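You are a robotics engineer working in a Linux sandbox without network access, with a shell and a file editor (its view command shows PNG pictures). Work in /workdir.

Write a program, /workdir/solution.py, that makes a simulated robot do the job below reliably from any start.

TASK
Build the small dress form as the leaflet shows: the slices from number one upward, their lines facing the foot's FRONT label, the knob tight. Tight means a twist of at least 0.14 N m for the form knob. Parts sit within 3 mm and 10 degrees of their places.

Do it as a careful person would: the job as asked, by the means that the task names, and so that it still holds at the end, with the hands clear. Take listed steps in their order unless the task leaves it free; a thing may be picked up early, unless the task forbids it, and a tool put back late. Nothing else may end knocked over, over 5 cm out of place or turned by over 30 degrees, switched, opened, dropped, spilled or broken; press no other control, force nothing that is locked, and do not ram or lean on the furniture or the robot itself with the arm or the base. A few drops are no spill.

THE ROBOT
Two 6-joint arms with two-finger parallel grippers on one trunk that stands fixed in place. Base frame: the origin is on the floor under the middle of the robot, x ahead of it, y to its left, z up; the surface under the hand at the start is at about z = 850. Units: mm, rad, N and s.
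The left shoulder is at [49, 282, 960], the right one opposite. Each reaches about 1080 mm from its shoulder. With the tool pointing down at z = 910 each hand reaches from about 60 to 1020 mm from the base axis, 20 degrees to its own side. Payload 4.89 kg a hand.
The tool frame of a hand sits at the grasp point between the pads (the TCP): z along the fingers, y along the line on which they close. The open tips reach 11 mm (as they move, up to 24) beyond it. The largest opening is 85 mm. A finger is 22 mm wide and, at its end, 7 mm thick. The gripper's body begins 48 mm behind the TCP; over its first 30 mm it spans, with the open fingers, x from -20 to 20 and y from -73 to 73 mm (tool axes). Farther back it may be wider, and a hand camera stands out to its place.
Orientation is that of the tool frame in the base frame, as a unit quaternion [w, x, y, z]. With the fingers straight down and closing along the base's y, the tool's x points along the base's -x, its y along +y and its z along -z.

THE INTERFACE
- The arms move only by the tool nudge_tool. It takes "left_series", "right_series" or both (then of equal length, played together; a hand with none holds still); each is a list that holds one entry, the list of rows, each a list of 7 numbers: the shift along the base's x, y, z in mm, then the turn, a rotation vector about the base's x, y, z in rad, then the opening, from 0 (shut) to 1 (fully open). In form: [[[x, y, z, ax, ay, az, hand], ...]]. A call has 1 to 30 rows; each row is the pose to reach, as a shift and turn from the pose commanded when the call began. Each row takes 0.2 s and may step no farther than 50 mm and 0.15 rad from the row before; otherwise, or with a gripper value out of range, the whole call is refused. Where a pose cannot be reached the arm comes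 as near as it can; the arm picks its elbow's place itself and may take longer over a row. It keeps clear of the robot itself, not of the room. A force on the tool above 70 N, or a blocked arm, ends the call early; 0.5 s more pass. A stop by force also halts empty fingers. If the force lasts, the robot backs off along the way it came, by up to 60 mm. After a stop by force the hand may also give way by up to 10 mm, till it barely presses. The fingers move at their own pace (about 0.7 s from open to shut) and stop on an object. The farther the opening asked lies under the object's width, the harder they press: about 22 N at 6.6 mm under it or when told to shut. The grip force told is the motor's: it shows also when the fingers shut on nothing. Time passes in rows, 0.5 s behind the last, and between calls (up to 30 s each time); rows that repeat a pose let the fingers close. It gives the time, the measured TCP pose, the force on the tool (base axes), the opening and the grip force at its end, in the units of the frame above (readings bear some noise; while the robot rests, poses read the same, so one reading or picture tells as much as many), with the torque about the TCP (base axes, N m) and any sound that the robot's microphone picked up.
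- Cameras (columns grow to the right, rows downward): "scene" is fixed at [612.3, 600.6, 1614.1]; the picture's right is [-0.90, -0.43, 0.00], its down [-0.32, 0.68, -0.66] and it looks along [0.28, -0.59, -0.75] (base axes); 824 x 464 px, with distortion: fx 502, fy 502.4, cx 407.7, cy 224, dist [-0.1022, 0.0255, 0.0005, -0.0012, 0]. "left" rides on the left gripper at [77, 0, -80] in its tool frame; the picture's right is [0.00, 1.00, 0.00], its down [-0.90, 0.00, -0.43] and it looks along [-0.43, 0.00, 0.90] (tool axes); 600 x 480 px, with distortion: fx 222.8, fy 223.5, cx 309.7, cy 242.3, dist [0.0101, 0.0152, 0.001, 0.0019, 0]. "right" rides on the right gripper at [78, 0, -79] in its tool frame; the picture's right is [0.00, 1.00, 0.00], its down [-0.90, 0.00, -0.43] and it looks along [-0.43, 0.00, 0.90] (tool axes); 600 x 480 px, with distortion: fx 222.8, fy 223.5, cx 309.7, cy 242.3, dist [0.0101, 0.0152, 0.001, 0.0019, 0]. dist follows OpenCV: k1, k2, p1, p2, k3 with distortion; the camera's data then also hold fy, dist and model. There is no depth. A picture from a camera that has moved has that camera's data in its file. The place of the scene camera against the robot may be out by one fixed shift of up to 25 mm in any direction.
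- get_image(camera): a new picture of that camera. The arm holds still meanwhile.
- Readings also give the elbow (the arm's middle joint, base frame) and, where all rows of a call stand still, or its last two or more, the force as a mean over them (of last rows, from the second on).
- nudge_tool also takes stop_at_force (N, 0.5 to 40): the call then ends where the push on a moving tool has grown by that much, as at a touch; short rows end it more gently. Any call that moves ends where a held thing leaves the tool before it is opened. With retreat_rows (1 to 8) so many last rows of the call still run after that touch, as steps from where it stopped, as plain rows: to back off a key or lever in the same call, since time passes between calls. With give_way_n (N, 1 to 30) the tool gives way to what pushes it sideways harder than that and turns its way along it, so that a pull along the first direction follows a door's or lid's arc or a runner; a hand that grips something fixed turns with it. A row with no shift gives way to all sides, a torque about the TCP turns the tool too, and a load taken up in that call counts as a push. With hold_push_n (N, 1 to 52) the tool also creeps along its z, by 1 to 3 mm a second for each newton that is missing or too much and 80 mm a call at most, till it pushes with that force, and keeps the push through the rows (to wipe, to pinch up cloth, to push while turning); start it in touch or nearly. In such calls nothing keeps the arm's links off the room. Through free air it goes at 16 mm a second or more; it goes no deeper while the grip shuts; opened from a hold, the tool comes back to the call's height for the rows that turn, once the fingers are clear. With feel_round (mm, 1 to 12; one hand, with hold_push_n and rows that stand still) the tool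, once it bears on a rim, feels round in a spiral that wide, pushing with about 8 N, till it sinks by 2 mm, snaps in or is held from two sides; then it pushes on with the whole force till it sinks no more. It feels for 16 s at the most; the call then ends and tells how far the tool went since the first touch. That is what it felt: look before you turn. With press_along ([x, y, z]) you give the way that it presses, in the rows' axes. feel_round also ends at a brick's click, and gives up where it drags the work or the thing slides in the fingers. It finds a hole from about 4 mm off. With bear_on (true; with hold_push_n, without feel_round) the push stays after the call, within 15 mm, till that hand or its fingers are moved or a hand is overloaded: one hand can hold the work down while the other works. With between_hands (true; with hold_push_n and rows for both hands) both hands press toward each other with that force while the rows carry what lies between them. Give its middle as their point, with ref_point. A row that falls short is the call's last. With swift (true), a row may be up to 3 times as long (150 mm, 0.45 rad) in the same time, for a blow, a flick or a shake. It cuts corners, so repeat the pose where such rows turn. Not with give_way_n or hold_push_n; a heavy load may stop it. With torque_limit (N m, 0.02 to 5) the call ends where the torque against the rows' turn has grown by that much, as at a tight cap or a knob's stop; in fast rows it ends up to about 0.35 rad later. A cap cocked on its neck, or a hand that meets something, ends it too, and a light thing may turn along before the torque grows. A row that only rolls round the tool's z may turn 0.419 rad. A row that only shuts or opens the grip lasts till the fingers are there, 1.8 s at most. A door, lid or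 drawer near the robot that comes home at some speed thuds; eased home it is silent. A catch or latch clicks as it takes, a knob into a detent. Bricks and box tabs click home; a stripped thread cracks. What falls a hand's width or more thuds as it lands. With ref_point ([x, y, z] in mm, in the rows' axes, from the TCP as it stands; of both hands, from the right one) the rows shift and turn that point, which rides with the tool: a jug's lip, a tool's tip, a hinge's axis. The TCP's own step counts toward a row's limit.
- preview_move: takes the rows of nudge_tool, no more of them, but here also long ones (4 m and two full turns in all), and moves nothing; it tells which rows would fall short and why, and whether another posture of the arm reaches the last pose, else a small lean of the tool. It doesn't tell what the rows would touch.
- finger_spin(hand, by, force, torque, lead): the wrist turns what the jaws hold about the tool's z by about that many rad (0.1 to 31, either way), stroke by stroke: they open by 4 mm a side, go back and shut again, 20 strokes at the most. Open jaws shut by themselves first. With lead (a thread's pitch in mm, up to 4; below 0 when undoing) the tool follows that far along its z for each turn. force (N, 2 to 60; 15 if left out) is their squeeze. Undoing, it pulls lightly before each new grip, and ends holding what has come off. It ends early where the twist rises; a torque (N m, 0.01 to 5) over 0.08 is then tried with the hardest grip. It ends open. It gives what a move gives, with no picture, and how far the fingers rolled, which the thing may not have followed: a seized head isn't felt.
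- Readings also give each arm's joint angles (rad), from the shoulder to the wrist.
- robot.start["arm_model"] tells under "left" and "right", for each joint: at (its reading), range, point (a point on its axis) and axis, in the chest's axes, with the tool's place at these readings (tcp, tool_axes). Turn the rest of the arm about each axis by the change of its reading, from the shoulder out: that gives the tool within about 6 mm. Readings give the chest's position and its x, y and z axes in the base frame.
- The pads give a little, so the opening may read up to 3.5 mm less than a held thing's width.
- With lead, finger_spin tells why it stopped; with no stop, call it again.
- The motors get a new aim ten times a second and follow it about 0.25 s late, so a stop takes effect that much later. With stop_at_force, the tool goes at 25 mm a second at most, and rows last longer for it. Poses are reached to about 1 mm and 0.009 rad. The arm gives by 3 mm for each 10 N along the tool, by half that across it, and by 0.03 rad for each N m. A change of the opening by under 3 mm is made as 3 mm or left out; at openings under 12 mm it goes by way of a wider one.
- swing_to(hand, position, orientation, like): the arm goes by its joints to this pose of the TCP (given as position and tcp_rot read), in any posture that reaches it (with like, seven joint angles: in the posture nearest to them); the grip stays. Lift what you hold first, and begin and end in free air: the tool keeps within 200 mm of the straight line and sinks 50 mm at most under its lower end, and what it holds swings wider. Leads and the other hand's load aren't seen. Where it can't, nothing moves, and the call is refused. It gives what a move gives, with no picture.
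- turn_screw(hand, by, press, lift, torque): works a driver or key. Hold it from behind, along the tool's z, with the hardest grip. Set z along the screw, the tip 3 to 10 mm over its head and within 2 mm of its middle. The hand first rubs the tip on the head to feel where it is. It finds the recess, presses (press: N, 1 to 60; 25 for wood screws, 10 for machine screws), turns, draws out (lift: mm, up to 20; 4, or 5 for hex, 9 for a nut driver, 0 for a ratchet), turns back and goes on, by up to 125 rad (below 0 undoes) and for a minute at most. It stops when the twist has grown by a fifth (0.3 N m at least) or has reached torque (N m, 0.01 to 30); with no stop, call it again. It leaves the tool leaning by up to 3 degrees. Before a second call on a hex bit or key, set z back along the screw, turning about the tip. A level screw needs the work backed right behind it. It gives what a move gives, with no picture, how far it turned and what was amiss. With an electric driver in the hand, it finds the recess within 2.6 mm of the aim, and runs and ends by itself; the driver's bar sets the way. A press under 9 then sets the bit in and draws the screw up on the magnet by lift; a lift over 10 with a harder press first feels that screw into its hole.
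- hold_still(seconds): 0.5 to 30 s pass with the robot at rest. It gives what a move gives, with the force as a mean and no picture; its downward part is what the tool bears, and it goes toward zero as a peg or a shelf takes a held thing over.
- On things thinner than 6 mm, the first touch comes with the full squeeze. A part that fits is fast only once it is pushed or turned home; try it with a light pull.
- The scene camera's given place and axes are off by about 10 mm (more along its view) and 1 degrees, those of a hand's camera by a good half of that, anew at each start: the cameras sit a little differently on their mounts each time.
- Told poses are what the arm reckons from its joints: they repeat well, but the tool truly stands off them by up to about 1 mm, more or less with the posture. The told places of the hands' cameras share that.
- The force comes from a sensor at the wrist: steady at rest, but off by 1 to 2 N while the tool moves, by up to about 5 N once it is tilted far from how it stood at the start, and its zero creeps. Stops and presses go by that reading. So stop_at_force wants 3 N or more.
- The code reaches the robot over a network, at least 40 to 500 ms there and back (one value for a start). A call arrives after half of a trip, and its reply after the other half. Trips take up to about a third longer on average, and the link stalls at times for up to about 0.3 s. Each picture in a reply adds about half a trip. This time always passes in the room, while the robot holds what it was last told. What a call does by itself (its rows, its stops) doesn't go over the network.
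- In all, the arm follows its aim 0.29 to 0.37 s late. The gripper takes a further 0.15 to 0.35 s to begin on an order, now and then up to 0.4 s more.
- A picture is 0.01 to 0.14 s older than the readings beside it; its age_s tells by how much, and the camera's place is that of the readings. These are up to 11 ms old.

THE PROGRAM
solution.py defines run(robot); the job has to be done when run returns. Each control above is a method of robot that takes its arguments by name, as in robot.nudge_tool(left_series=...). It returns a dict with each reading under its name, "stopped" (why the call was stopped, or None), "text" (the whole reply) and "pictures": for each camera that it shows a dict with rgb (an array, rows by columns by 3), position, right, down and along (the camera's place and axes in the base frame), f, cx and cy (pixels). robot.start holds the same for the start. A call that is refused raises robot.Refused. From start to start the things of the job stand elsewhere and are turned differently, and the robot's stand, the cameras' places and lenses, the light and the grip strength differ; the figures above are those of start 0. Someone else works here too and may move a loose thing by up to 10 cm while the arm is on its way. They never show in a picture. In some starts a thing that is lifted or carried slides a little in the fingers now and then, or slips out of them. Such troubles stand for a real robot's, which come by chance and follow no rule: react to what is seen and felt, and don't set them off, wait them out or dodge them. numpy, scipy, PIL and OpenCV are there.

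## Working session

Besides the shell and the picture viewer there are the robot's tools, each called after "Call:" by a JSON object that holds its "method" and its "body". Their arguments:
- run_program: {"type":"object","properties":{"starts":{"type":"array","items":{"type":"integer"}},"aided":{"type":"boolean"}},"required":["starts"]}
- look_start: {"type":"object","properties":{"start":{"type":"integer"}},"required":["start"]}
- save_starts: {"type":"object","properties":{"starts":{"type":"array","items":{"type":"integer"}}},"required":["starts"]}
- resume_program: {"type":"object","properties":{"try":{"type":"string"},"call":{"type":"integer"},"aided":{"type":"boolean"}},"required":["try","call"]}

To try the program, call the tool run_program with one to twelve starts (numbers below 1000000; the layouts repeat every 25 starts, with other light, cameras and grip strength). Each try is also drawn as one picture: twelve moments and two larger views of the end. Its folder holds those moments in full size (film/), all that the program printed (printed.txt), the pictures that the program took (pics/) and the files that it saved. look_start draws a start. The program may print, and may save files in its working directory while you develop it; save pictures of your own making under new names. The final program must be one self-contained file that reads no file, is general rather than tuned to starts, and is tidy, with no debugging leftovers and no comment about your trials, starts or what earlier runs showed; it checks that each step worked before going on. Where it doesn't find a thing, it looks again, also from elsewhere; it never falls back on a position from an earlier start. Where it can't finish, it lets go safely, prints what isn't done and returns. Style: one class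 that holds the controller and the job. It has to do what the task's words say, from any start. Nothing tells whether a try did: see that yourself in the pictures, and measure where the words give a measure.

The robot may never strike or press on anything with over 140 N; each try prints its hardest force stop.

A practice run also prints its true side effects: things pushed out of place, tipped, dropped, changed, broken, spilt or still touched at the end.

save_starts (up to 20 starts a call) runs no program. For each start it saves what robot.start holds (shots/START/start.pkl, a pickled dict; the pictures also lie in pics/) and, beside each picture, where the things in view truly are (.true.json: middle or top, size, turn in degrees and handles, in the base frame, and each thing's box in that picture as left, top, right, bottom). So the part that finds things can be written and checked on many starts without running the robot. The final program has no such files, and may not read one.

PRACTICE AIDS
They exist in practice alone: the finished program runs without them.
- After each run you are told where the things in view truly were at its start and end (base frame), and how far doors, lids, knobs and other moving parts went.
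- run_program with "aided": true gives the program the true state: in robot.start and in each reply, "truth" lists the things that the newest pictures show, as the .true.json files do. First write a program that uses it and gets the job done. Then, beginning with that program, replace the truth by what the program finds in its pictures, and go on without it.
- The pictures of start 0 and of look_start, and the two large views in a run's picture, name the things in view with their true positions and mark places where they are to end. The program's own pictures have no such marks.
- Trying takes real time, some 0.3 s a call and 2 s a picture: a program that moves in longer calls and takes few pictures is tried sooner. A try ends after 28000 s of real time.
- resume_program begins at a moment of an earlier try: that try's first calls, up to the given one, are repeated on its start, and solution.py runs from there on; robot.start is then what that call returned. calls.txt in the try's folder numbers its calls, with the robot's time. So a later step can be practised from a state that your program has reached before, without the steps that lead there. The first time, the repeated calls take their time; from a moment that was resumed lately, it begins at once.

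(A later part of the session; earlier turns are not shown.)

```bash
cd /workdir && ls && cat mk.sh && wc -l src/*.py && cat src/a_head.py
```

```text
cal.pkl
common.py
det.pkl
dev.py
dry.py
e1.py
e2.py
e3.py
e4.py
g1.py
geo.py
geo2.py
geo3.py
kin.py
kv.py
mk.sh
mont.py
off.py
pics
runs
shots
solution.py
src
st.py
start0
t1.py
t10.py
t11.py
t12.py
t13.py
t2.py
t3.py
t4.py
t5.py
t6.py
t7.py
t8.py
t9.py
tab.py
#!/bin/bash
# mk.sh [extra files]: assemble solution.py
cd /workdir; cat src/a_head.py src/b_class.py "$@" > solution.py
  663 src/a_head.py
  559 src/b_class.py
   63 src/b_test.py
   69 src/z_dev.py
 1354 total
"""Builds the small dress form: pole, stem, hem plate, slices 1 to 13, neck, cap and knob.

Units are mm, rad, N and s. A pose is a 4 x 4 matrix. A part's frame sits in the middle of its
top face, with x along its slot and its front line toward -y; the foot's frame likewise sits at
the mouth of its socket, with the FRONT label toward -y. The pole's frame sits at its lower end.
"""
from itertools import islice, product
from types import SimpleNamespace

import cv2
import numpy as np
from scipy.optimize import least_squares
from scipy.spatial import ConvexHull
from scipy.spatial.distance import cdist
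from scipy.spatial.transform import Rotation

UP = np.array([0.0, 0.0, 1.0])
SIDE = {'left': 1, 'right': -1}
OTHER = {'left': 'right', 'right': 'left'}

# Half length, depth behind and in front of the slot, height, and colour against the white board.
PARTS = {
    'foot': (17.0, 17.0, 17.0, 24.0, (0.30, 0.31, 0.33)),
    'stem': (13.2, 13.2, 13.2, 20.0, (0.55, 0.43, 0.37)),
    'hem plate': (40.0, 25.0, 25.0, 10.0, (0.48, 0.36, 0.31)),
    'slice 1': (42.0, 28.0, 26.3, 13.4, (0.27, 0.27, 0.30)),
    'slice 2': (43.5, 31.0, 26.0, 13.4, (0.56, 0.40, 0.77)),
    'slice 3': (42.0, 29.0, 26.0, 13.4, (0.33, 0.49, 0.85)),
    'slice 4': (38.4, 25.2, 24.8, 13.4, (0.27, 0.74, 0.79)),
    'slice 5': (33.9, 21.0, 23.0, 13.4, (0.46, 0.72, 0.42)),
    'slice 6': (31.0, 19.2, 21.8, 13.4, (1.03, 0.92, 0.29)),
    'slice 7': (32.5, 20.0, 23.2, 13.4, (1.03, 0.58, 0.25)),
    'slice 8': (35.0, 21.7, 26.0, 13.4, (0.93, 0.27, 0.31)),
    'slice 9': (37.5, 23.0, 33.0, 13.4, (1.09, 0.76, 0.93)),
    'slice 10': (39.0, 25.0, 31.0, 13.4, (0.93, 0.78, 0.56)),
    'slice 11': (42.0, 25.0, 25.0, 13.4, (0.68, 0.71, 0.76)),
    'slice 12': (45.0, 22.0, 20.0, 13.4, (1.12, 1.13, 0.98)),
    'slice 13': (33.0, 18.1, 16.9, 13.4, (1.12, 1.16, 1.22)),
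    'neck': (14.8, 14.8, 14.8, 16.0, (1.00, 0.85, 0.61)),
    'neck cap': (16.7, 16.7, 16.7, 8.0, (0.76, 0.60, 0.28)),
    'knob': (13.3, 13.3, 13.3, 26.0, (0.45, 0.33, 0.28)),
}
STACK = list(PARTS)[1:-1]
REVERSIBLE = ('stem', 'neck')
GLARE = (0.9, 1.0, 1.15)
SLOT = (6.35, 4.35)         # half sizes of the slot in every part
POLE_LENGTH = 264.0         # with its stud
SOCKET_DEPTH = 24.0
FOOT_HEIGHT = 34.0
BOARD = (126.0, 426.0)      # half sizes of the white board
BOARD_THICKNESS = 9.0
TABLE = 850.0
LEANS = (55, 60, 48, 40, 25, 0, -25, -35, -42)   # of the fingers from straight down, in degrees
STROKE = (72, -18)          # headings between which the knob is turned, in degrees
HOVER = 55.0                # the height above a part from which the hand comes down

# Camera places on each hand's side of the board: x, y and z from its middle, heading and lean.
SURVEY = [(-55, 200, 250, 180, -15), (-15, 400, 220, 90, 55), (-5, 260, 180, 90, 25), (15, 120, 200, 90, 55),
          (55, 230, 180, 60, 40), (-25, 260, 200, 130, 0), (-75, 280, 180, 180, 0), (-25, 220, 210, -110, 0)]
SEARCH = [(-150, 160, 330, 180, 0), (-40, 420, 280, 90, 45), (-60, 400, 300, 180, -10), (20, 170, 300, 180, -15),
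          (90, 250, 280, 90, 40)]


def pose_of(position=(0, 0, 0), rotation=np.eye(3)):
    pose = np.eye(4)
    pose[:3, :3], pose[:3, 3] = rotation, position
    return pose


def turn(vector):
    return cv2.Rodrigues(np.asarray(vector, float))[0]


def turn_vector(rotation):
    return Rotation.from_matrix(rotation).as_rotvec()


def apply(pose, points):
    return np.asarray(points, float) @ pose[:3, :3].T + pose[:3, 3]


def shifted(pose, by):
    return pose_of(pose[:3, 3] + by, pose[:3, :3])


def flat_pose(position, yaw):
    return pose_of(position, turn(yaw * UP))


def yaw_of(pose):
    return np.arctan2(pose[1, 0] - pose[0, 1], pose[0, 0] + pose[1, 1])


def tilt_of(pose):
    return np.arccos(np.clip(pose[2, 2], -1, 1))


def distance(a, b):
    return np.linalg.norm(a[:3, 3] - b[:3, 3])


def pointing(heading, lean):
    """Tool axes with the fingers leaning from straight down toward a heading (both in degrees).
    The camera is on the upper side for a positive lean."""
    heading, lean = np.radians([heading, lean])
    ahead = np.array([np.cos(heading), np.sin(heading), 0])
    x, z = np.cos(lean) * ahead + np.sin(lean) * UP, np.sin(lean) * ahead - np.cos(lean) * UP
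    return np.column_stack([x, np.cross(z, x), z])


def ring(length, back, front, z, power=2.0, count=32):
    angle = np.arange(count) * 2 * np.pi / count
    x, y = (np.sign(v) * np.abs(v) ** (2 / power) for v in (np.cos(angle), np.sin(angle)))
    return np.column_stack([length * x, np.where(y > 0, back, front) * y, np.full(count, z)])


def rectangle(x, y, z):
    return np.array([[x, y, z], [-x, y, z], [-x, -y, z], [x, -y, z]], float)


def pole_shape(start=0.0):
    """The pole from this height up: its bar and its stud."""
    foot = [rectangle(6, 4, min(start, 247))] if start else [rectangle(4.5, 2.5, 0), rectangle(6, 4, 3)]
    bar = foot + [rectangle(6, 4, 249), rectangle(4.5, 2.5, 253)]
    stud = [ring(r, r, r, z, count=12) for r, z in ((2.5, 253), (2.5, 263), (1.7, POLE_LENGTH))]
    return ([np.vstack(bar)] if start < 250 else []) + [np.vstack(stud)], []


def shape_of(name):
    """The convex solids of a part, as clouds of corners, and the closed curves on its top."""
    length, back, front, height = PARTS[name][:4]
    power = 2.0 if length == back else 2.43
    top, bottom = (ring(length, back, front, z, power) for z in (-0.3, 0.3 - height))
    if name == 'knob':
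        return [np.vstack([ring(6, 6, 6, 0), top - 8 * UP, bottom])], []
    solids = [np.vstack([top, bottom])]
    if name == 'foot':
        solids.append(np.vstack([ring(55, 55, 55, z, count=48) for z in (-height, -FOOT_HEIGHT)]))
    return solids, [rectangle(*SLOT, 0), top]


HALF_TURN = flat_pose((0, 0, 0), np.pi)
SHAPES = {'pole': pole_shape(), **{name: shape_of(name) for name in PARTS}}


def lowest(name, pose):
    return apply(pose, np.vstack(SHAPES[name][0]))[:, 2].min()


def middle_of(name, pose):
    return apply(pose, (POLE_LENGTH if name == 'pole' else -PARTS[name][3]) / 2 * UP)


def finger_reach(width):
    """How far the finger tips stand beyond the TCP at an opening."""
    return 11 + 0.93 * (np.sqrt(57.15 ** 2 - (width / 2 - 4.9) ** 2) - 43)


def hand_boxes(width):
    """Boxes (lowest and highest corner, tool axes) round the fingers, the body and the camera."""
    tip, pad = finger_reach(width), width / 2
    boxes = []
    for x, inner, outer, back, front in ((11, pad, pad + 8, tip - 20, tip), (11, pad, pad + 16, tip - 42, tip - 20),
                                         (20, pad - 4, pad + 27, tip - 60, tip - 42)):
        boxes += [[(-x, inner, back), (x, outer, front)], [(-x, -outer, back), (x, -inner, front)]]
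    boxes += [[(-20, -73, -100), (20, 73, -48)], [(-40, -45, -200), (40, 45, -78)],
              [(-55, -25, -118), (-30, 25, -78)], [(62, -14, -120), (98, 14, -79)], [(40, -14, -130), (62, 14, -90)]]
    return np.array(boxes, float)


def corners(boxes):
    return np.where(np.array(list(product((0, 1), repeat=3)))[:, None], boxes[:, 1], boxes[:, 0]).reshape(-1, 3)


def backed(tool, by=100.0):
    """A tool pose drawn back level from where its fingers point."""
    return shifted(tool, np.append(-by * tool[:2, 2] / np.linalg.norm(tool[:2, 2]), 0))


def between(start, end, step, angle=0.12):
    """Evenly spaced poses from just after start up to end."""
    shift, rotation = end[:3, 3] - start[:3, 3], turn_vector(end[:3, :3] @ start[:3, :3].T)
    count = int(max(np.linalg.norm(shift) / step, np.linalg.norm(rotation) / angle)) + 1
    return [pose_of(start[:3, 3] + share * shift, turn(share * rotation) @ start[:3, :3])
            for share in np.arange(1, count + 1) / count]


def filled(solids):
    """Points all through some convex solids."""
    clouds = []
    for solid in solids:
        axes = [np.linspace(low + 0.1, high - 0.1, int((high - low) / 7) + 2) for low, high in zip(solid.min(0), solid.max(0))]
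        grid, planes = np.stack(np.meshgrid(*axes), -1).reshape(-1, 3), ConvexHull(solid).equations
        rims = [solid + (solid.mean(0) - solid) * UP * share for share in (0, 1)]
        clouds += rims + [grid[(grid @ planes[:, :3].T + planes[:, 3]).max(1) < 0]]
    return np.vstack(clouds)


PAD = np.array(list(product(range(-11, 12, 2), [0.0], range(-34, 1, 2))))      # from the middle of a finger's tip
CLOUDS = {name: filled(shape[0]) for name, shape in SHAPES.items()}


def box_gap(points, boxes):
    """The least distance between some points and some boxes, up to 30 mm."""
    points = points[((points > boxes[:, 0].min(0) - 30) & (points < boxes[:, 1].max(0) + 30)).all(1)]
    outside = np.maximum(np.maximum(boxes[:, None, 0] - points, points - boxes[:, None, 1]), 0)
    return np.sqrt((outside ** 2).sum(2).min(initial=900))


def grips_for(name, pose):
    """Ways to take a part as it lies, each with the tool's pose in the part's frame."""
    axis = np.abs(pose[2, :3]).argmax()
    rolls = name == 'pole' or PARTS[name][0] == PARTS[name][1]
    up, along = np.eye(3)[axis] * np.sign(pose[2, axis]), np.eye(3)[2 if rolls and axis != 2 else int(axis == 0)]
    lying = np.column_stack([along, np.cross(up, along), up])
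    points = np.vstack(SHAPES[name][0]) @ lying
    low, high = points.min(0), points.max(0)
    if name == 'pole':
        ways = product([180], (30, 40), (-7, -1), (0, 25, -25), (16, 7))
    elif rolls and axis == 2:
        ways = product(range(0, 360, 15), LEANS, (5, 8) if name in REVERSIBLE else [2.5], [0], [16])
    elif rolls:
        ways = product((0, 180), LEANS, (2.5, 5), (0, -5, -9), [16])
    else:
        ways = product((0, 180, 90, 270), LEANS, (2.5, 5), (0, -10, 10), (16, 7))
    grips = []
    for heading, lean, gap, ahead, gape in ways:
        rotation = pointing(heading, lean)
        width = np.ptp(points @ rotation[:, 1])
        pad = PAD @ rotation.T + finger_reach(width) * rotation[:, 2]
        lift = low[2] + gap - pad[:, 2].min()
        touch = pad[(pad[:, 2] + lift > low[2]) & (pad[:, 2] + lift < min(high[2], low[2] + 18))].mean(0)
        position = (low + high) / 2 - touch + ahead * np.copysign(1, lean) * pointing(heading, 0)[:, 0]
        if width + gape < 88:
            grips.append(SimpleNamespace(
                name=name, pose=pose_of(rotation=lying) @ pose_of((*position[:2], lift), rotation), width=width, lean=lean,
                opening=min(width + gape, 85), cost=0.8 * gap - gape / 9 + abs(ahead) / 4 + width / 4))
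    return grips


def project(view, points):
    """Pixels of base frame points."""
    local = (np.asarray(points, float) - view.camera[:3, 3]) @ view.camera[:3, :3]
    depth = np.maximum(local[..., 2], 0.2 * np.linalg.norm(local, axis=-1))
    x, y = local[..., 0] / depth, local[..., 1] / depth
    k1, k2, p1, p2, k3 = view.dist
    r = np.minimum(x * x + y * y, 4)
    gain = 1 + r * (k1 + r * (k2 + r * k3))
    bent = [x * gain + 2 * p1 * x * y + p2 * (r + 2 * x * x), y * gain + p1 * (r + 2 * y * y) + 2 * p2 * x * y]
    return np.stack(bent, -1) * view.focal + view.centre


def sight_point(view, pixel, z):
    """The point at height z that a pixel shows."""
    flat = cv2.undistortPoints(((pixel - view.centre) / view.focal).reshape(1, 1, 2), np.eye(3), view.dist)
    ray = view.camera[:3, :3] @ [*flat.ravel(), 1]
    return view.camera[:3, 3] + ray * (z - view.camera[2, 3]) / ray[2]


def sample(image, pixels):
    pixels = np.asarray(pixels, np.float32)
    grid = pixels if pixels.ndim == 3 else pixels[None]
    values = cv2.remap(image, grid, None, cv2.INTER_LINEAR, borderMode=cv2.BORDER_CONSTANT)
    return values if pixels.ndim == 3 else values[0]


def hide(view, points):
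    """Masks what lies behind the hull of these points."""
    hull = cv2.convexHull(project(view, points).round().astype(np.int32))
    cv2.fillConvexPoly(view.free, hull, 0)
    cv2.polylines(view.free, [hull], True, 0, 4)


def contour(view, shape, pose, spacing=3.0):
    """Points along the edges that a part shows, with their pixels and normals in the picture."""
    solids, curves = shape
    loops = []
    for solid in solids:
        points = apply(pose, solid)
        hull = cv2.convexHull(project(view, points).astype(np.float32), returnPoints=False)
        loops.append(points[hull.ravel()])
    if (view.camera[:3, 3] - pose[:3, 3]) @ pose[:3, 2] > 0.25 * distance(view.camera, pose):
        loops += [apply(pose, curve) for curve in curves]
    if not loops:
        return np.zeros((1, 3)), np.zeros((1, 2)), np.zeros((1, 2))
    start, end = np.vstack(loops), np.vstack([np.roll(loop, -1, 0) for loop in loops])
    span = project(view, end) - project(view, start)
    length = np.linalg.norm(span, axis=1) + 1e-6
    total = np.cumsum(length)
    along = np.arange(spacing / 2, total[-1], spacing)
    i = np.searchsorted(total, along)
    points = end[i] + ((total[i] - along) / length[i])[:, None] * (start - end)[i]
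    return points, project(view, points), span[i, ::-1] * [1, -1] / length[i, None]


def edge_strength(view, pixels, normals, offsets):
    """Colour gradient across an edge at these offsets from it, and the level that counts as clear."""
    offsets = np.r_[offsets[0] - 0.5, offsets, offsets[-1] + 0.5]
    profile = sample(view.image, pixels[:, None] + offsets[:, None] * normals[:, None])
    return np.linalg.norm(profile[:, 2:] - profile[:, :-2], axis=2), 4 + 0.07 * profile.mean((1, 2))


def fit(shape, pose, views, spread, reaches=(4, 3, 2, 1.5, 1.5)):
    """Moves a part's pose till its edges lie on those in the pictures. spread is how far the pose
    may be out: along x, y, z and about them. Gives the pose and the share of its edges that match."""
    spread, moved, share = np.asarray(spread, float), np.zeros(6), 0.0
    for reach in reaches:
        rows, errors, weights = [], [], []
        for view in views:
            points, pixels, normals = contour(view, shape, pose)
            shown = sample(view.free, pixels) > 0
            if shown.sum() < 10:
                continue
            points, pixels, normals = points[shown], pixels[shown], normals[shown]
            offsets = np.arange(-reach - 1, reach + 1.1, 0.5)
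            strength, clear = edge_strength(view, pixels, normals, offsets)
            middle = strength[:, 1:-1]
            peak = (middle >= strength[:, :-2]) & (middle > strength[:, 2:])
            rank = peak * np.sqrt(middle) * np.exp(-0.5 * (offsets[1:-1] / reach) ** 2)
            best, index = rank.argmax(1) + 1, np.arange(len(points))
< truncated lines 369-431 >
...pose, -SOCKET_DEPTH * UP))
        return np.array([np.ptp(np.percentile(label, [10, 90]))])
    across = tone(np.arange(-4, 4.1, 0.5), np.arange(2, 6.1) - PARTS[name][2]).mean(1)
    line = np.abs(across[6:11] - (across[0] + across[-1]) / 2).max()
    return np.array([line, 2 * tone(np.arange(13, 25), np.arange(-6, 7)).std()])


def facing(name, pose, views):
    """Above 0 if the marks are where this pose puts them, below 0 if they fit its half turn."""
    if name != 'foot' and not name.startswith('slice'):
        return 1.0
    return sum(np.nansum(front_mark(name, pose, view) - front_mark(name, pose @ HALF_TURN, view)) for view in views)


def faced(name, pose, views):
    return pose if facing(name, pose, views) >= 0 else pose @ HALF_TURN


def top_view(view, z, step=1.5):
    """The picture laid onto the plane at height z: colours, what is in view, and x and y of each cell."""
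    radius = np.clip(1.5 * (view.camera[2, 3] - z), 60, 350)
    steps = np.arange(-radius, radius + 0.1, step)
    below = pose_of((*view.camera[:2, 3], z))
    colours, shown = patch(view, below, steps, steps)
    shown &= np.hypot(*np.meshgrid(steps, steps)) < radius
    return colours, shown, steps + below[0, 3], steps + below[1, 3]


def board_colour(view, level):
    """The colour of the white board: the palest large area under the camera."""
    colours, shown = top_view(view, level, 6.0)[:2]
    colours = colours[shown] if shown.any() else np.full((1, 3), 200.0)
    return np.median(colours[colours.min(1) >= np.percentile(colours.min(1), 75)], axis=0)


def peaks(score, size, least):
    """Cells at which a score has a peak, the highest first."""
    cells = np.argwhere((score == cv2.dilate(score, np.ones((size, size)))) & (score > least))
    return cells[np.argsort(-score[tuple(cells.T)])]


def slot_at(view, point):
    """Pose of the slot near a point and the colour round it, or None if there is no slot."""
    steps = np.arange(-14, 14.1, 0.5)
    x, y = np.meshgrid(steps, steps, indexing='ij')
    radius = np.hypot(x, y)
    for _ in range(2):
        colours, shown = patch(view, pose_of(point), steps, steps)
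        if shown[radius < 10].mean() < 0.95:
            return None
        rim = (radius > 9.5) & (radius < 12) & shown
        tone = colours.max(2)
        face, floor = np.median(tone[rim]), np.percentile(tone[radius < 6], 15)
        if face + 12 < 1.3 * (floor + 12):
            return None
        dark = np.clip((face - tone) / (face - floor) * 2 - 0.5, 0, 1) * (radius < 9.5)
        point = point + np.array([(dark * x).sum(), (dark * y).sum(), 0]) / dark.sum()
    yaws = np.radians(np.arange(0, 180, 10))[:, None, None]
    u, v = x * np.cos(yaws) + y * np.sin(yaws), y * np.cos(yaws) - x * np.sin(yaws)
    slots = (np.abs(u) < SLOT[0]) & (np.abs(v) < SLOT[1])
    overlap = np.minimum(slots, dark).sum((1, 2)) / np.maximum(slots, dark).sum((1, 2))
    if overlap.max() < 0.55 or np.ptp(np.percentile(tone[rim], [20, 80])) > face - floor:
        return None
    return flat_pose(point, yaws[overlap.argmax()].item()), np.median(colours[rim], axis=0)


def rested(name, rotation, view, pixel, level):
    """The pose with this rotation whose origin shows at a pixel and which rests on a level."""
    return pose_of(sight_point(view, pixel, level - lowest(name, pose_of(rotation=rotation))), rotation)


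def best_fit(name, guesses, views, level, lean=0.02):
    """The best score and pose from these guesses; floating or sunken poses count less."""
    best = (0.0, guesses[0])
    for guess in guesses:
        pose, share = fit(SHAPES[name], guess, views, (5, 5, 4, lean, lean, 0.3))
        miss = abs(lowest(name, pose) - level + BOARD_THICKNESS / 2)
        best = max(best, (share - 0.02 * max(0, miss - 10), pose), key=lambda entry: entry[0])
        if best[0] > 0.8 and lean < 0.1:
            break
    return best


def find_slotted(view, level, wanted=None):
    """Sightings (score, name, pose) of the parts that lie slot up near this level, or of one wanted part."""
    colours, shown, xs, ys = top_view(view, level + 13)
    tone = np.log(colours.max(2) + 12) * shown
    depth = cv2.GaussianBlur(cv2.morphologyEx(tone, cv2.MORPH_BLACKHAT, np.ones((13, 13))) * shown, (0, 0), 1.8)
    sightings = []
    for i, j in peaks(depth, 7, 0.12)[:60]:
        slot = slot_at(view, np.array([xs[i], ys[j], level + 13]))
        if slot is None:
            continue
        rotation, pixel, guesses = slot[0][:3, :3], project(view, slot[0][:3, 3]), []
        misses = {name: colour_miss(name, slot[1], view.white) * (0.6 if name == 'neck cap' else 1)
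                  for name in ['foot', *STACK]}
        likely = sorted((name for name in misses if misses[name] < 0.45), key=lambda name: (name != wanted, misses[name]))[:4]
        if not likely or wanted not in (None, likely[0]):
            continue
        for name in likely:
            flat = [faced(name, rested(name, rotation, view, pixel, z), [view]) for z in (level, level - 7)]
            score, pose = best_fit(name, flat, [view], level)
            guesses.append((score - 0.6 * misses[name], name, pose))
        if max(guess[0] for guess in guesses) < 0.6:
            for name in likely[:3]:
                leaning = [rested(name, turn(0.3 * axis) @ rotation, view, pixel, level - BOARD_THICKNESS)
                           for axis in ring(1, 1, 1, 0, count=6)]
                score, pose = best_fit(name, [faced(name, pose, [view]) for pose in leaning], [view], level, 0.2)
                guesses.append((score - 0.1 - 0.6 * misses[name], name, pose))
        score, name, pose = max(guesses, key=lambda guess: guess[0])
        if score > 0.45 and wanted in (None, name):
            sightings.append((score, name, pose))
    return sightings


def find_by_colour(view, level, name):
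    """Sightings of a part by its colour and outline alone, upright or on its side."""
    length, back, _, height = PARTS[name][:4]
    colours, shown, xs, ys = top_view(view, level + 10, 2.5)
    alike = (np.exp(-(colour_miss(name, colours, view.white) / 0.25) ** 2) * shown).astype(np.float32)
    blobs = cv2.GaussianBlur(alike, (0, 0), back / 4) - cv2.GaussianBlur(alike, (0, 0), length / 2)
    spins = [turn(yaw * UP) for yaw in np.radians(np.arange(0, 360 if name == 'knob' else 180, 15))]
    upright = [np.eye(3)] if length == back else spins
    sightings = []
    for i, j in peaks(blobs, 9, 0.15)[:8]:
        pixel, guesses = project(view, (xs[i], ys[j], level + 10)), []
        for rotations in [upright] + [[spin @ turn((np.pi / 2, 0, 0)) for spin in spins]] * (height > length):
            for z in (level, level - 7):
                poses = [shifted(rested(name, rotation, view, pixel, z), height / 2 * rotation[:, 2]) for rotation in rotations]
                poses = [shifted(pose, (z - lowest(name, pose)) * UP) for pose in poses]
                guesses.append(scan(SHAPES[name], poses, view, (1500 + 50 * length) / distance(view.camera, poses[0])))
        for guess in guesses:
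            score, pose = best_fit(name, [guess], [view], level)
            if score > 0.5:
                sightings.append((score - 0.1 * (tilt_of(pose) > 1), name, pose))
    return sightings


def edge_pair(views, point):
    """Middle and direction of the long pair of edges, a pole's width apart, that best shows in all
    views in the level plane through a point."""
    steps = np.arange(-420, 421, 1.5)
    size, edges, seen = len(steps), 0, 1
    for view in views:
        colours, shown = patch(view, pose_of(point), steps, steps)
        away = np.hypot(*np.meshgrid(*(steps + (point - view.camera[:3, 3])[:2, None]), indexing='ij'))
        shown = cv2.erode((shown & (away < 2 * (view.camera[2, 3] - point[2]))).astype(np.uint8), np.ones((5, 5)))
        dx, dy = np.gradient(np.log(colours + 30), axis=(0, 1))
        products = np.stack([dx * dx, 2 * dx * dy, dy * dy]).sum(3)
        edges, seen = edges + shown * products / (products[0] + products[2] + 0.003), seen + shown
    bands = []
    for yaw in np.radians(np.arange(180)):
        across = np.tensordot([np.sin(yaw) ** 2, -np.sin(yaw) * np.cos(yaw), np.cos(yaw) ** 2], edges / seen, 1)
        spin = cv2.getRotationMatrix2D(((size - 1) / 2,) * 2, 90 - np.degrees(yaw), 1)
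        image = cv2.warpAffine(across.astype(np.float32), spin, (size, size))
        inside = np.minimum(np.roll(image, 4, 0), np.roll(image, -4, 0)) - 0.3 * image
        score = cv2.blur(inside, (165, 1))
        row, column = np.unravel_index(score.argmax(), score.shape)
        j, i = cv2.invertAffineTransform(spin) @ [column, row, 1]
        bands.append((score.max(), steps[0] + 1.5 * i, steps[0] + 1.5 * j, yaw))
    _, x, y, yaw = max(bands)
    return point + (x, y, 0), yaw


def find_pole(views, centre):
    """Sightings of the pole, lying on its rests or on the board round this point."""
    sightings = []
    for height in (20, 8):
        middle, yaw = edge_pair(views, centre + height * UP)
        for end in (0, np.pi):
            rotation = turn((yaw + end + np.pi / 2) * UP) @ turn((np.pi / 2, 0, 0))
            pose = pose_of(middle - 4 * UP - POLE_LENGTH / 2 * rotation[:, 2], rotation)
            pose = fit(SHAPES['pole'], pose, views, (2, 2, 2, 0.02, 0.02, 0.02), (3, 2))[0]
            pose = max((pose @ pose_of(slide * UP) for slide in np.arange(-40, 40, 1.5)), key=lambda p: pole_ends(p, views))
            pose, share = fit(SHAPES['pole'], pose, views, (2, 2, 2, 0.02, 0.02, 0.02), (2, 1.5, 1.5))
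            sightings.append(((share + pole_ends(pose, views)) / 2, 'pole', pose))
    return sightings


def pole_ends(pose, views):
    """How well the two ends of the pole match the pictures at this pose."""
    scores = [np.zeros(1)]
    for view in views:
        points, pixels, normals = contour(view, SHAPES['pole'], pose, 1.5)
        along = (points - pose[:3, 3]) @ pose[:3, 2]
        ends = ((along < 4) | (along > 248)) & (sample(view.free, pixels) > 0)
        if ends.any():
            strength, clear = edge_strength(view, pixels[ends], normals[ends], np.zeros(1))
            scores.append(np.minimum(strength[:, 0] / clear / 2, 1))
    return np.concatenate(scores).mean()


def near_views(views, name, pose):
    """Those views that show a place from near by."""
    middle = middle_of(name, pose)
    shown = [view for view in views if sample(view.free, project(view, middle[None]))[0]]
    ranges = [np.linalg.norm(view.camera[:3, 3] - middle) for view in shown]
    return [view for view, away in zip(shown, ranges) if away < min(ranges) + 170]


def refined(name, pose, views):
    """A part's pose from all these views together, and the share of its edges that match."""
    pose = fit(SHAPES[name], pose, views, (5, 5, 4, 0.15, 0.15, 0.2), (5, 4, 3, 2, 2))[0]
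    return fit(SHAPES[name], faced(name, pose, views), views, (3, 3, 3, 0.1, 0.1, 0.1), (2, 1.5, 1.5))


def best_refined(name, guesses, views):
    """The best refined pose from these guesses; a poor match is tried leaning every way."""
    pose, share = max((refined(name, guess, views) for guess in guesses), key=lambda result: result[1])
    if share < 0.7 and name != 'foot':
        leaning = [pose_of(pose[:3, 3], turn(0.25 * axis) @ pose[:3, :3]) for axis in ring(1, 1, 1, 0, count=6)]
        return max([(pose, share + 0.02)] + [refined(name, guess, views) for guess in leaning], key=lambda result: result[1])
    return pose, share


def levelled(name, pose):
    """A pose without a tilt that is too small to be real, and without the roll of a round part on its side."""
    axis = pose[:3, 2]
    if abs(axis[2]) < 0.3 and PARTS[name][0] == PARTS[name][1]:
        rotation = turn((np.arctan2(axis[1], axis[0]) + np.pi / 2) * UP) @ turn((np.pi / 2, 0, 0))
    elif tilt_of(pose) < (0.2 if name == 'knob' else 0.06):
        rotation = turn(yaw_of(pose) * UP)
    else:
        return pose
    return pose_of(middle_of(name, pose) + PARTS[name][3] / 2 * rotation[:, 2], rotation)


def settle(sightings, views):
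    """One pose for each name: that which best fits all views, with no two things in one place."""
    groups = []
    for score, name, pose in sorted(sightings, key=lambda sighting: -sighting[0]):
        middle = middle_of(name, pose)[:2]
        group = next((g for g in groups if g.name == name and np.linalg.norm(g.middle - middle) < 18), None)
        if group is None:
            groups.append(group := SimpleNamespace(name=name, middle=middle, poses=[], votes=0.0))
        group.poses.append(pose)
        group.votes += score ** 3
    for group in groups:
        group.pose, share = best_refined(group.name, group.poses[:3], near_views(views, group.name, group.poses[0]))
        group.score = share + 0.25 * np.tanh(group.votes) if share > 0.4 else 0
    chosen = {}
    for group in sorted(groups, key=lambda group: -group.score):
        middle = middle_of(group.name, group.pose)
        if group.score and group.name not in chosen and all(
                np.linalg.norm(middle - middle_of(*thing)) > 12 for thing in chosen.items()):
            chosen[group.name] = levelled(group.name, group.pose)
    return chosen


def find_board(views, centre):
    """Pose of the white board, which lies within some 250 mm of this point."""
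    xs, ys = np.arange(-390, 391, 3.0), np.arange(-720, 721, 3.0)
    votes = np.zeros((len(xs), len(ys)), np.float32)
    for view in views:
        colours, shown = patch(view, pose_of(centre), xs, ys)
        x, y = np.meshgrid(xs + centre[0] - view.camera[0, 3], ys + centre[1] - view.camera[1, 3], indexing='ij')
        shown &= np.hypot(x, y) < 1.5 * (view.camera[2, 3] - centre[2])
        tint = np.log((colours + 10) / (view.white + 10))
        votes += shown * np.where((np.ptp(tint, axis=2) < 0.1) & (tint.mean(2) > -0.6), 1, -1)
    places = []
    for degrees in np.arange(-15, 15.1, 0.5):
        spin = cv2.getRotationMatrix2D((len(ys) // 2, len(xs) // 2), -degrees, 1)
        image = cv2.warpAffine(np.clip(votes, -2, 2), spin, votes.shape[::-1])
        inner, whole, outer = (cv2.boxFilter(image, -1, [int(size / 3) * 2 + 1 + rim for size in BOARD[::-1]], normalize=False)
                               for rim in (-6, 0, 6))
        score = 2 * whole - 0.95 * inner - outer
        row, column = np.unravel_index(score.argmax(), score.shape)
        places.append((score.max(), np.radians(degrees), xs[row], ys[column]))
    _, yaw, x, y = max(places)
    return flat_pose(centre, yaw) @ pose_of((x, y, 0))


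def slot_marks(view, sightings):
    """Name, place and pixel of each slot that a view shows clearly."""
    marks = []
    for score, name, pose in sightings:
        pose, share = fit(([], [rectangle(*SLOT, 0)]), pose, [view], (2, 2, 0.1, 0.01, 0.01, 0.1), (1.5, 1.5, 1))
        if score > 0.6 and share > 0.6 and tilt_of(pose) < 0.05:
            marks.append(SimpleNamespace(view=view, name=name, place=pose[:3, 3], pixel=project(view, pose[:3, 3])))
    return marks
```

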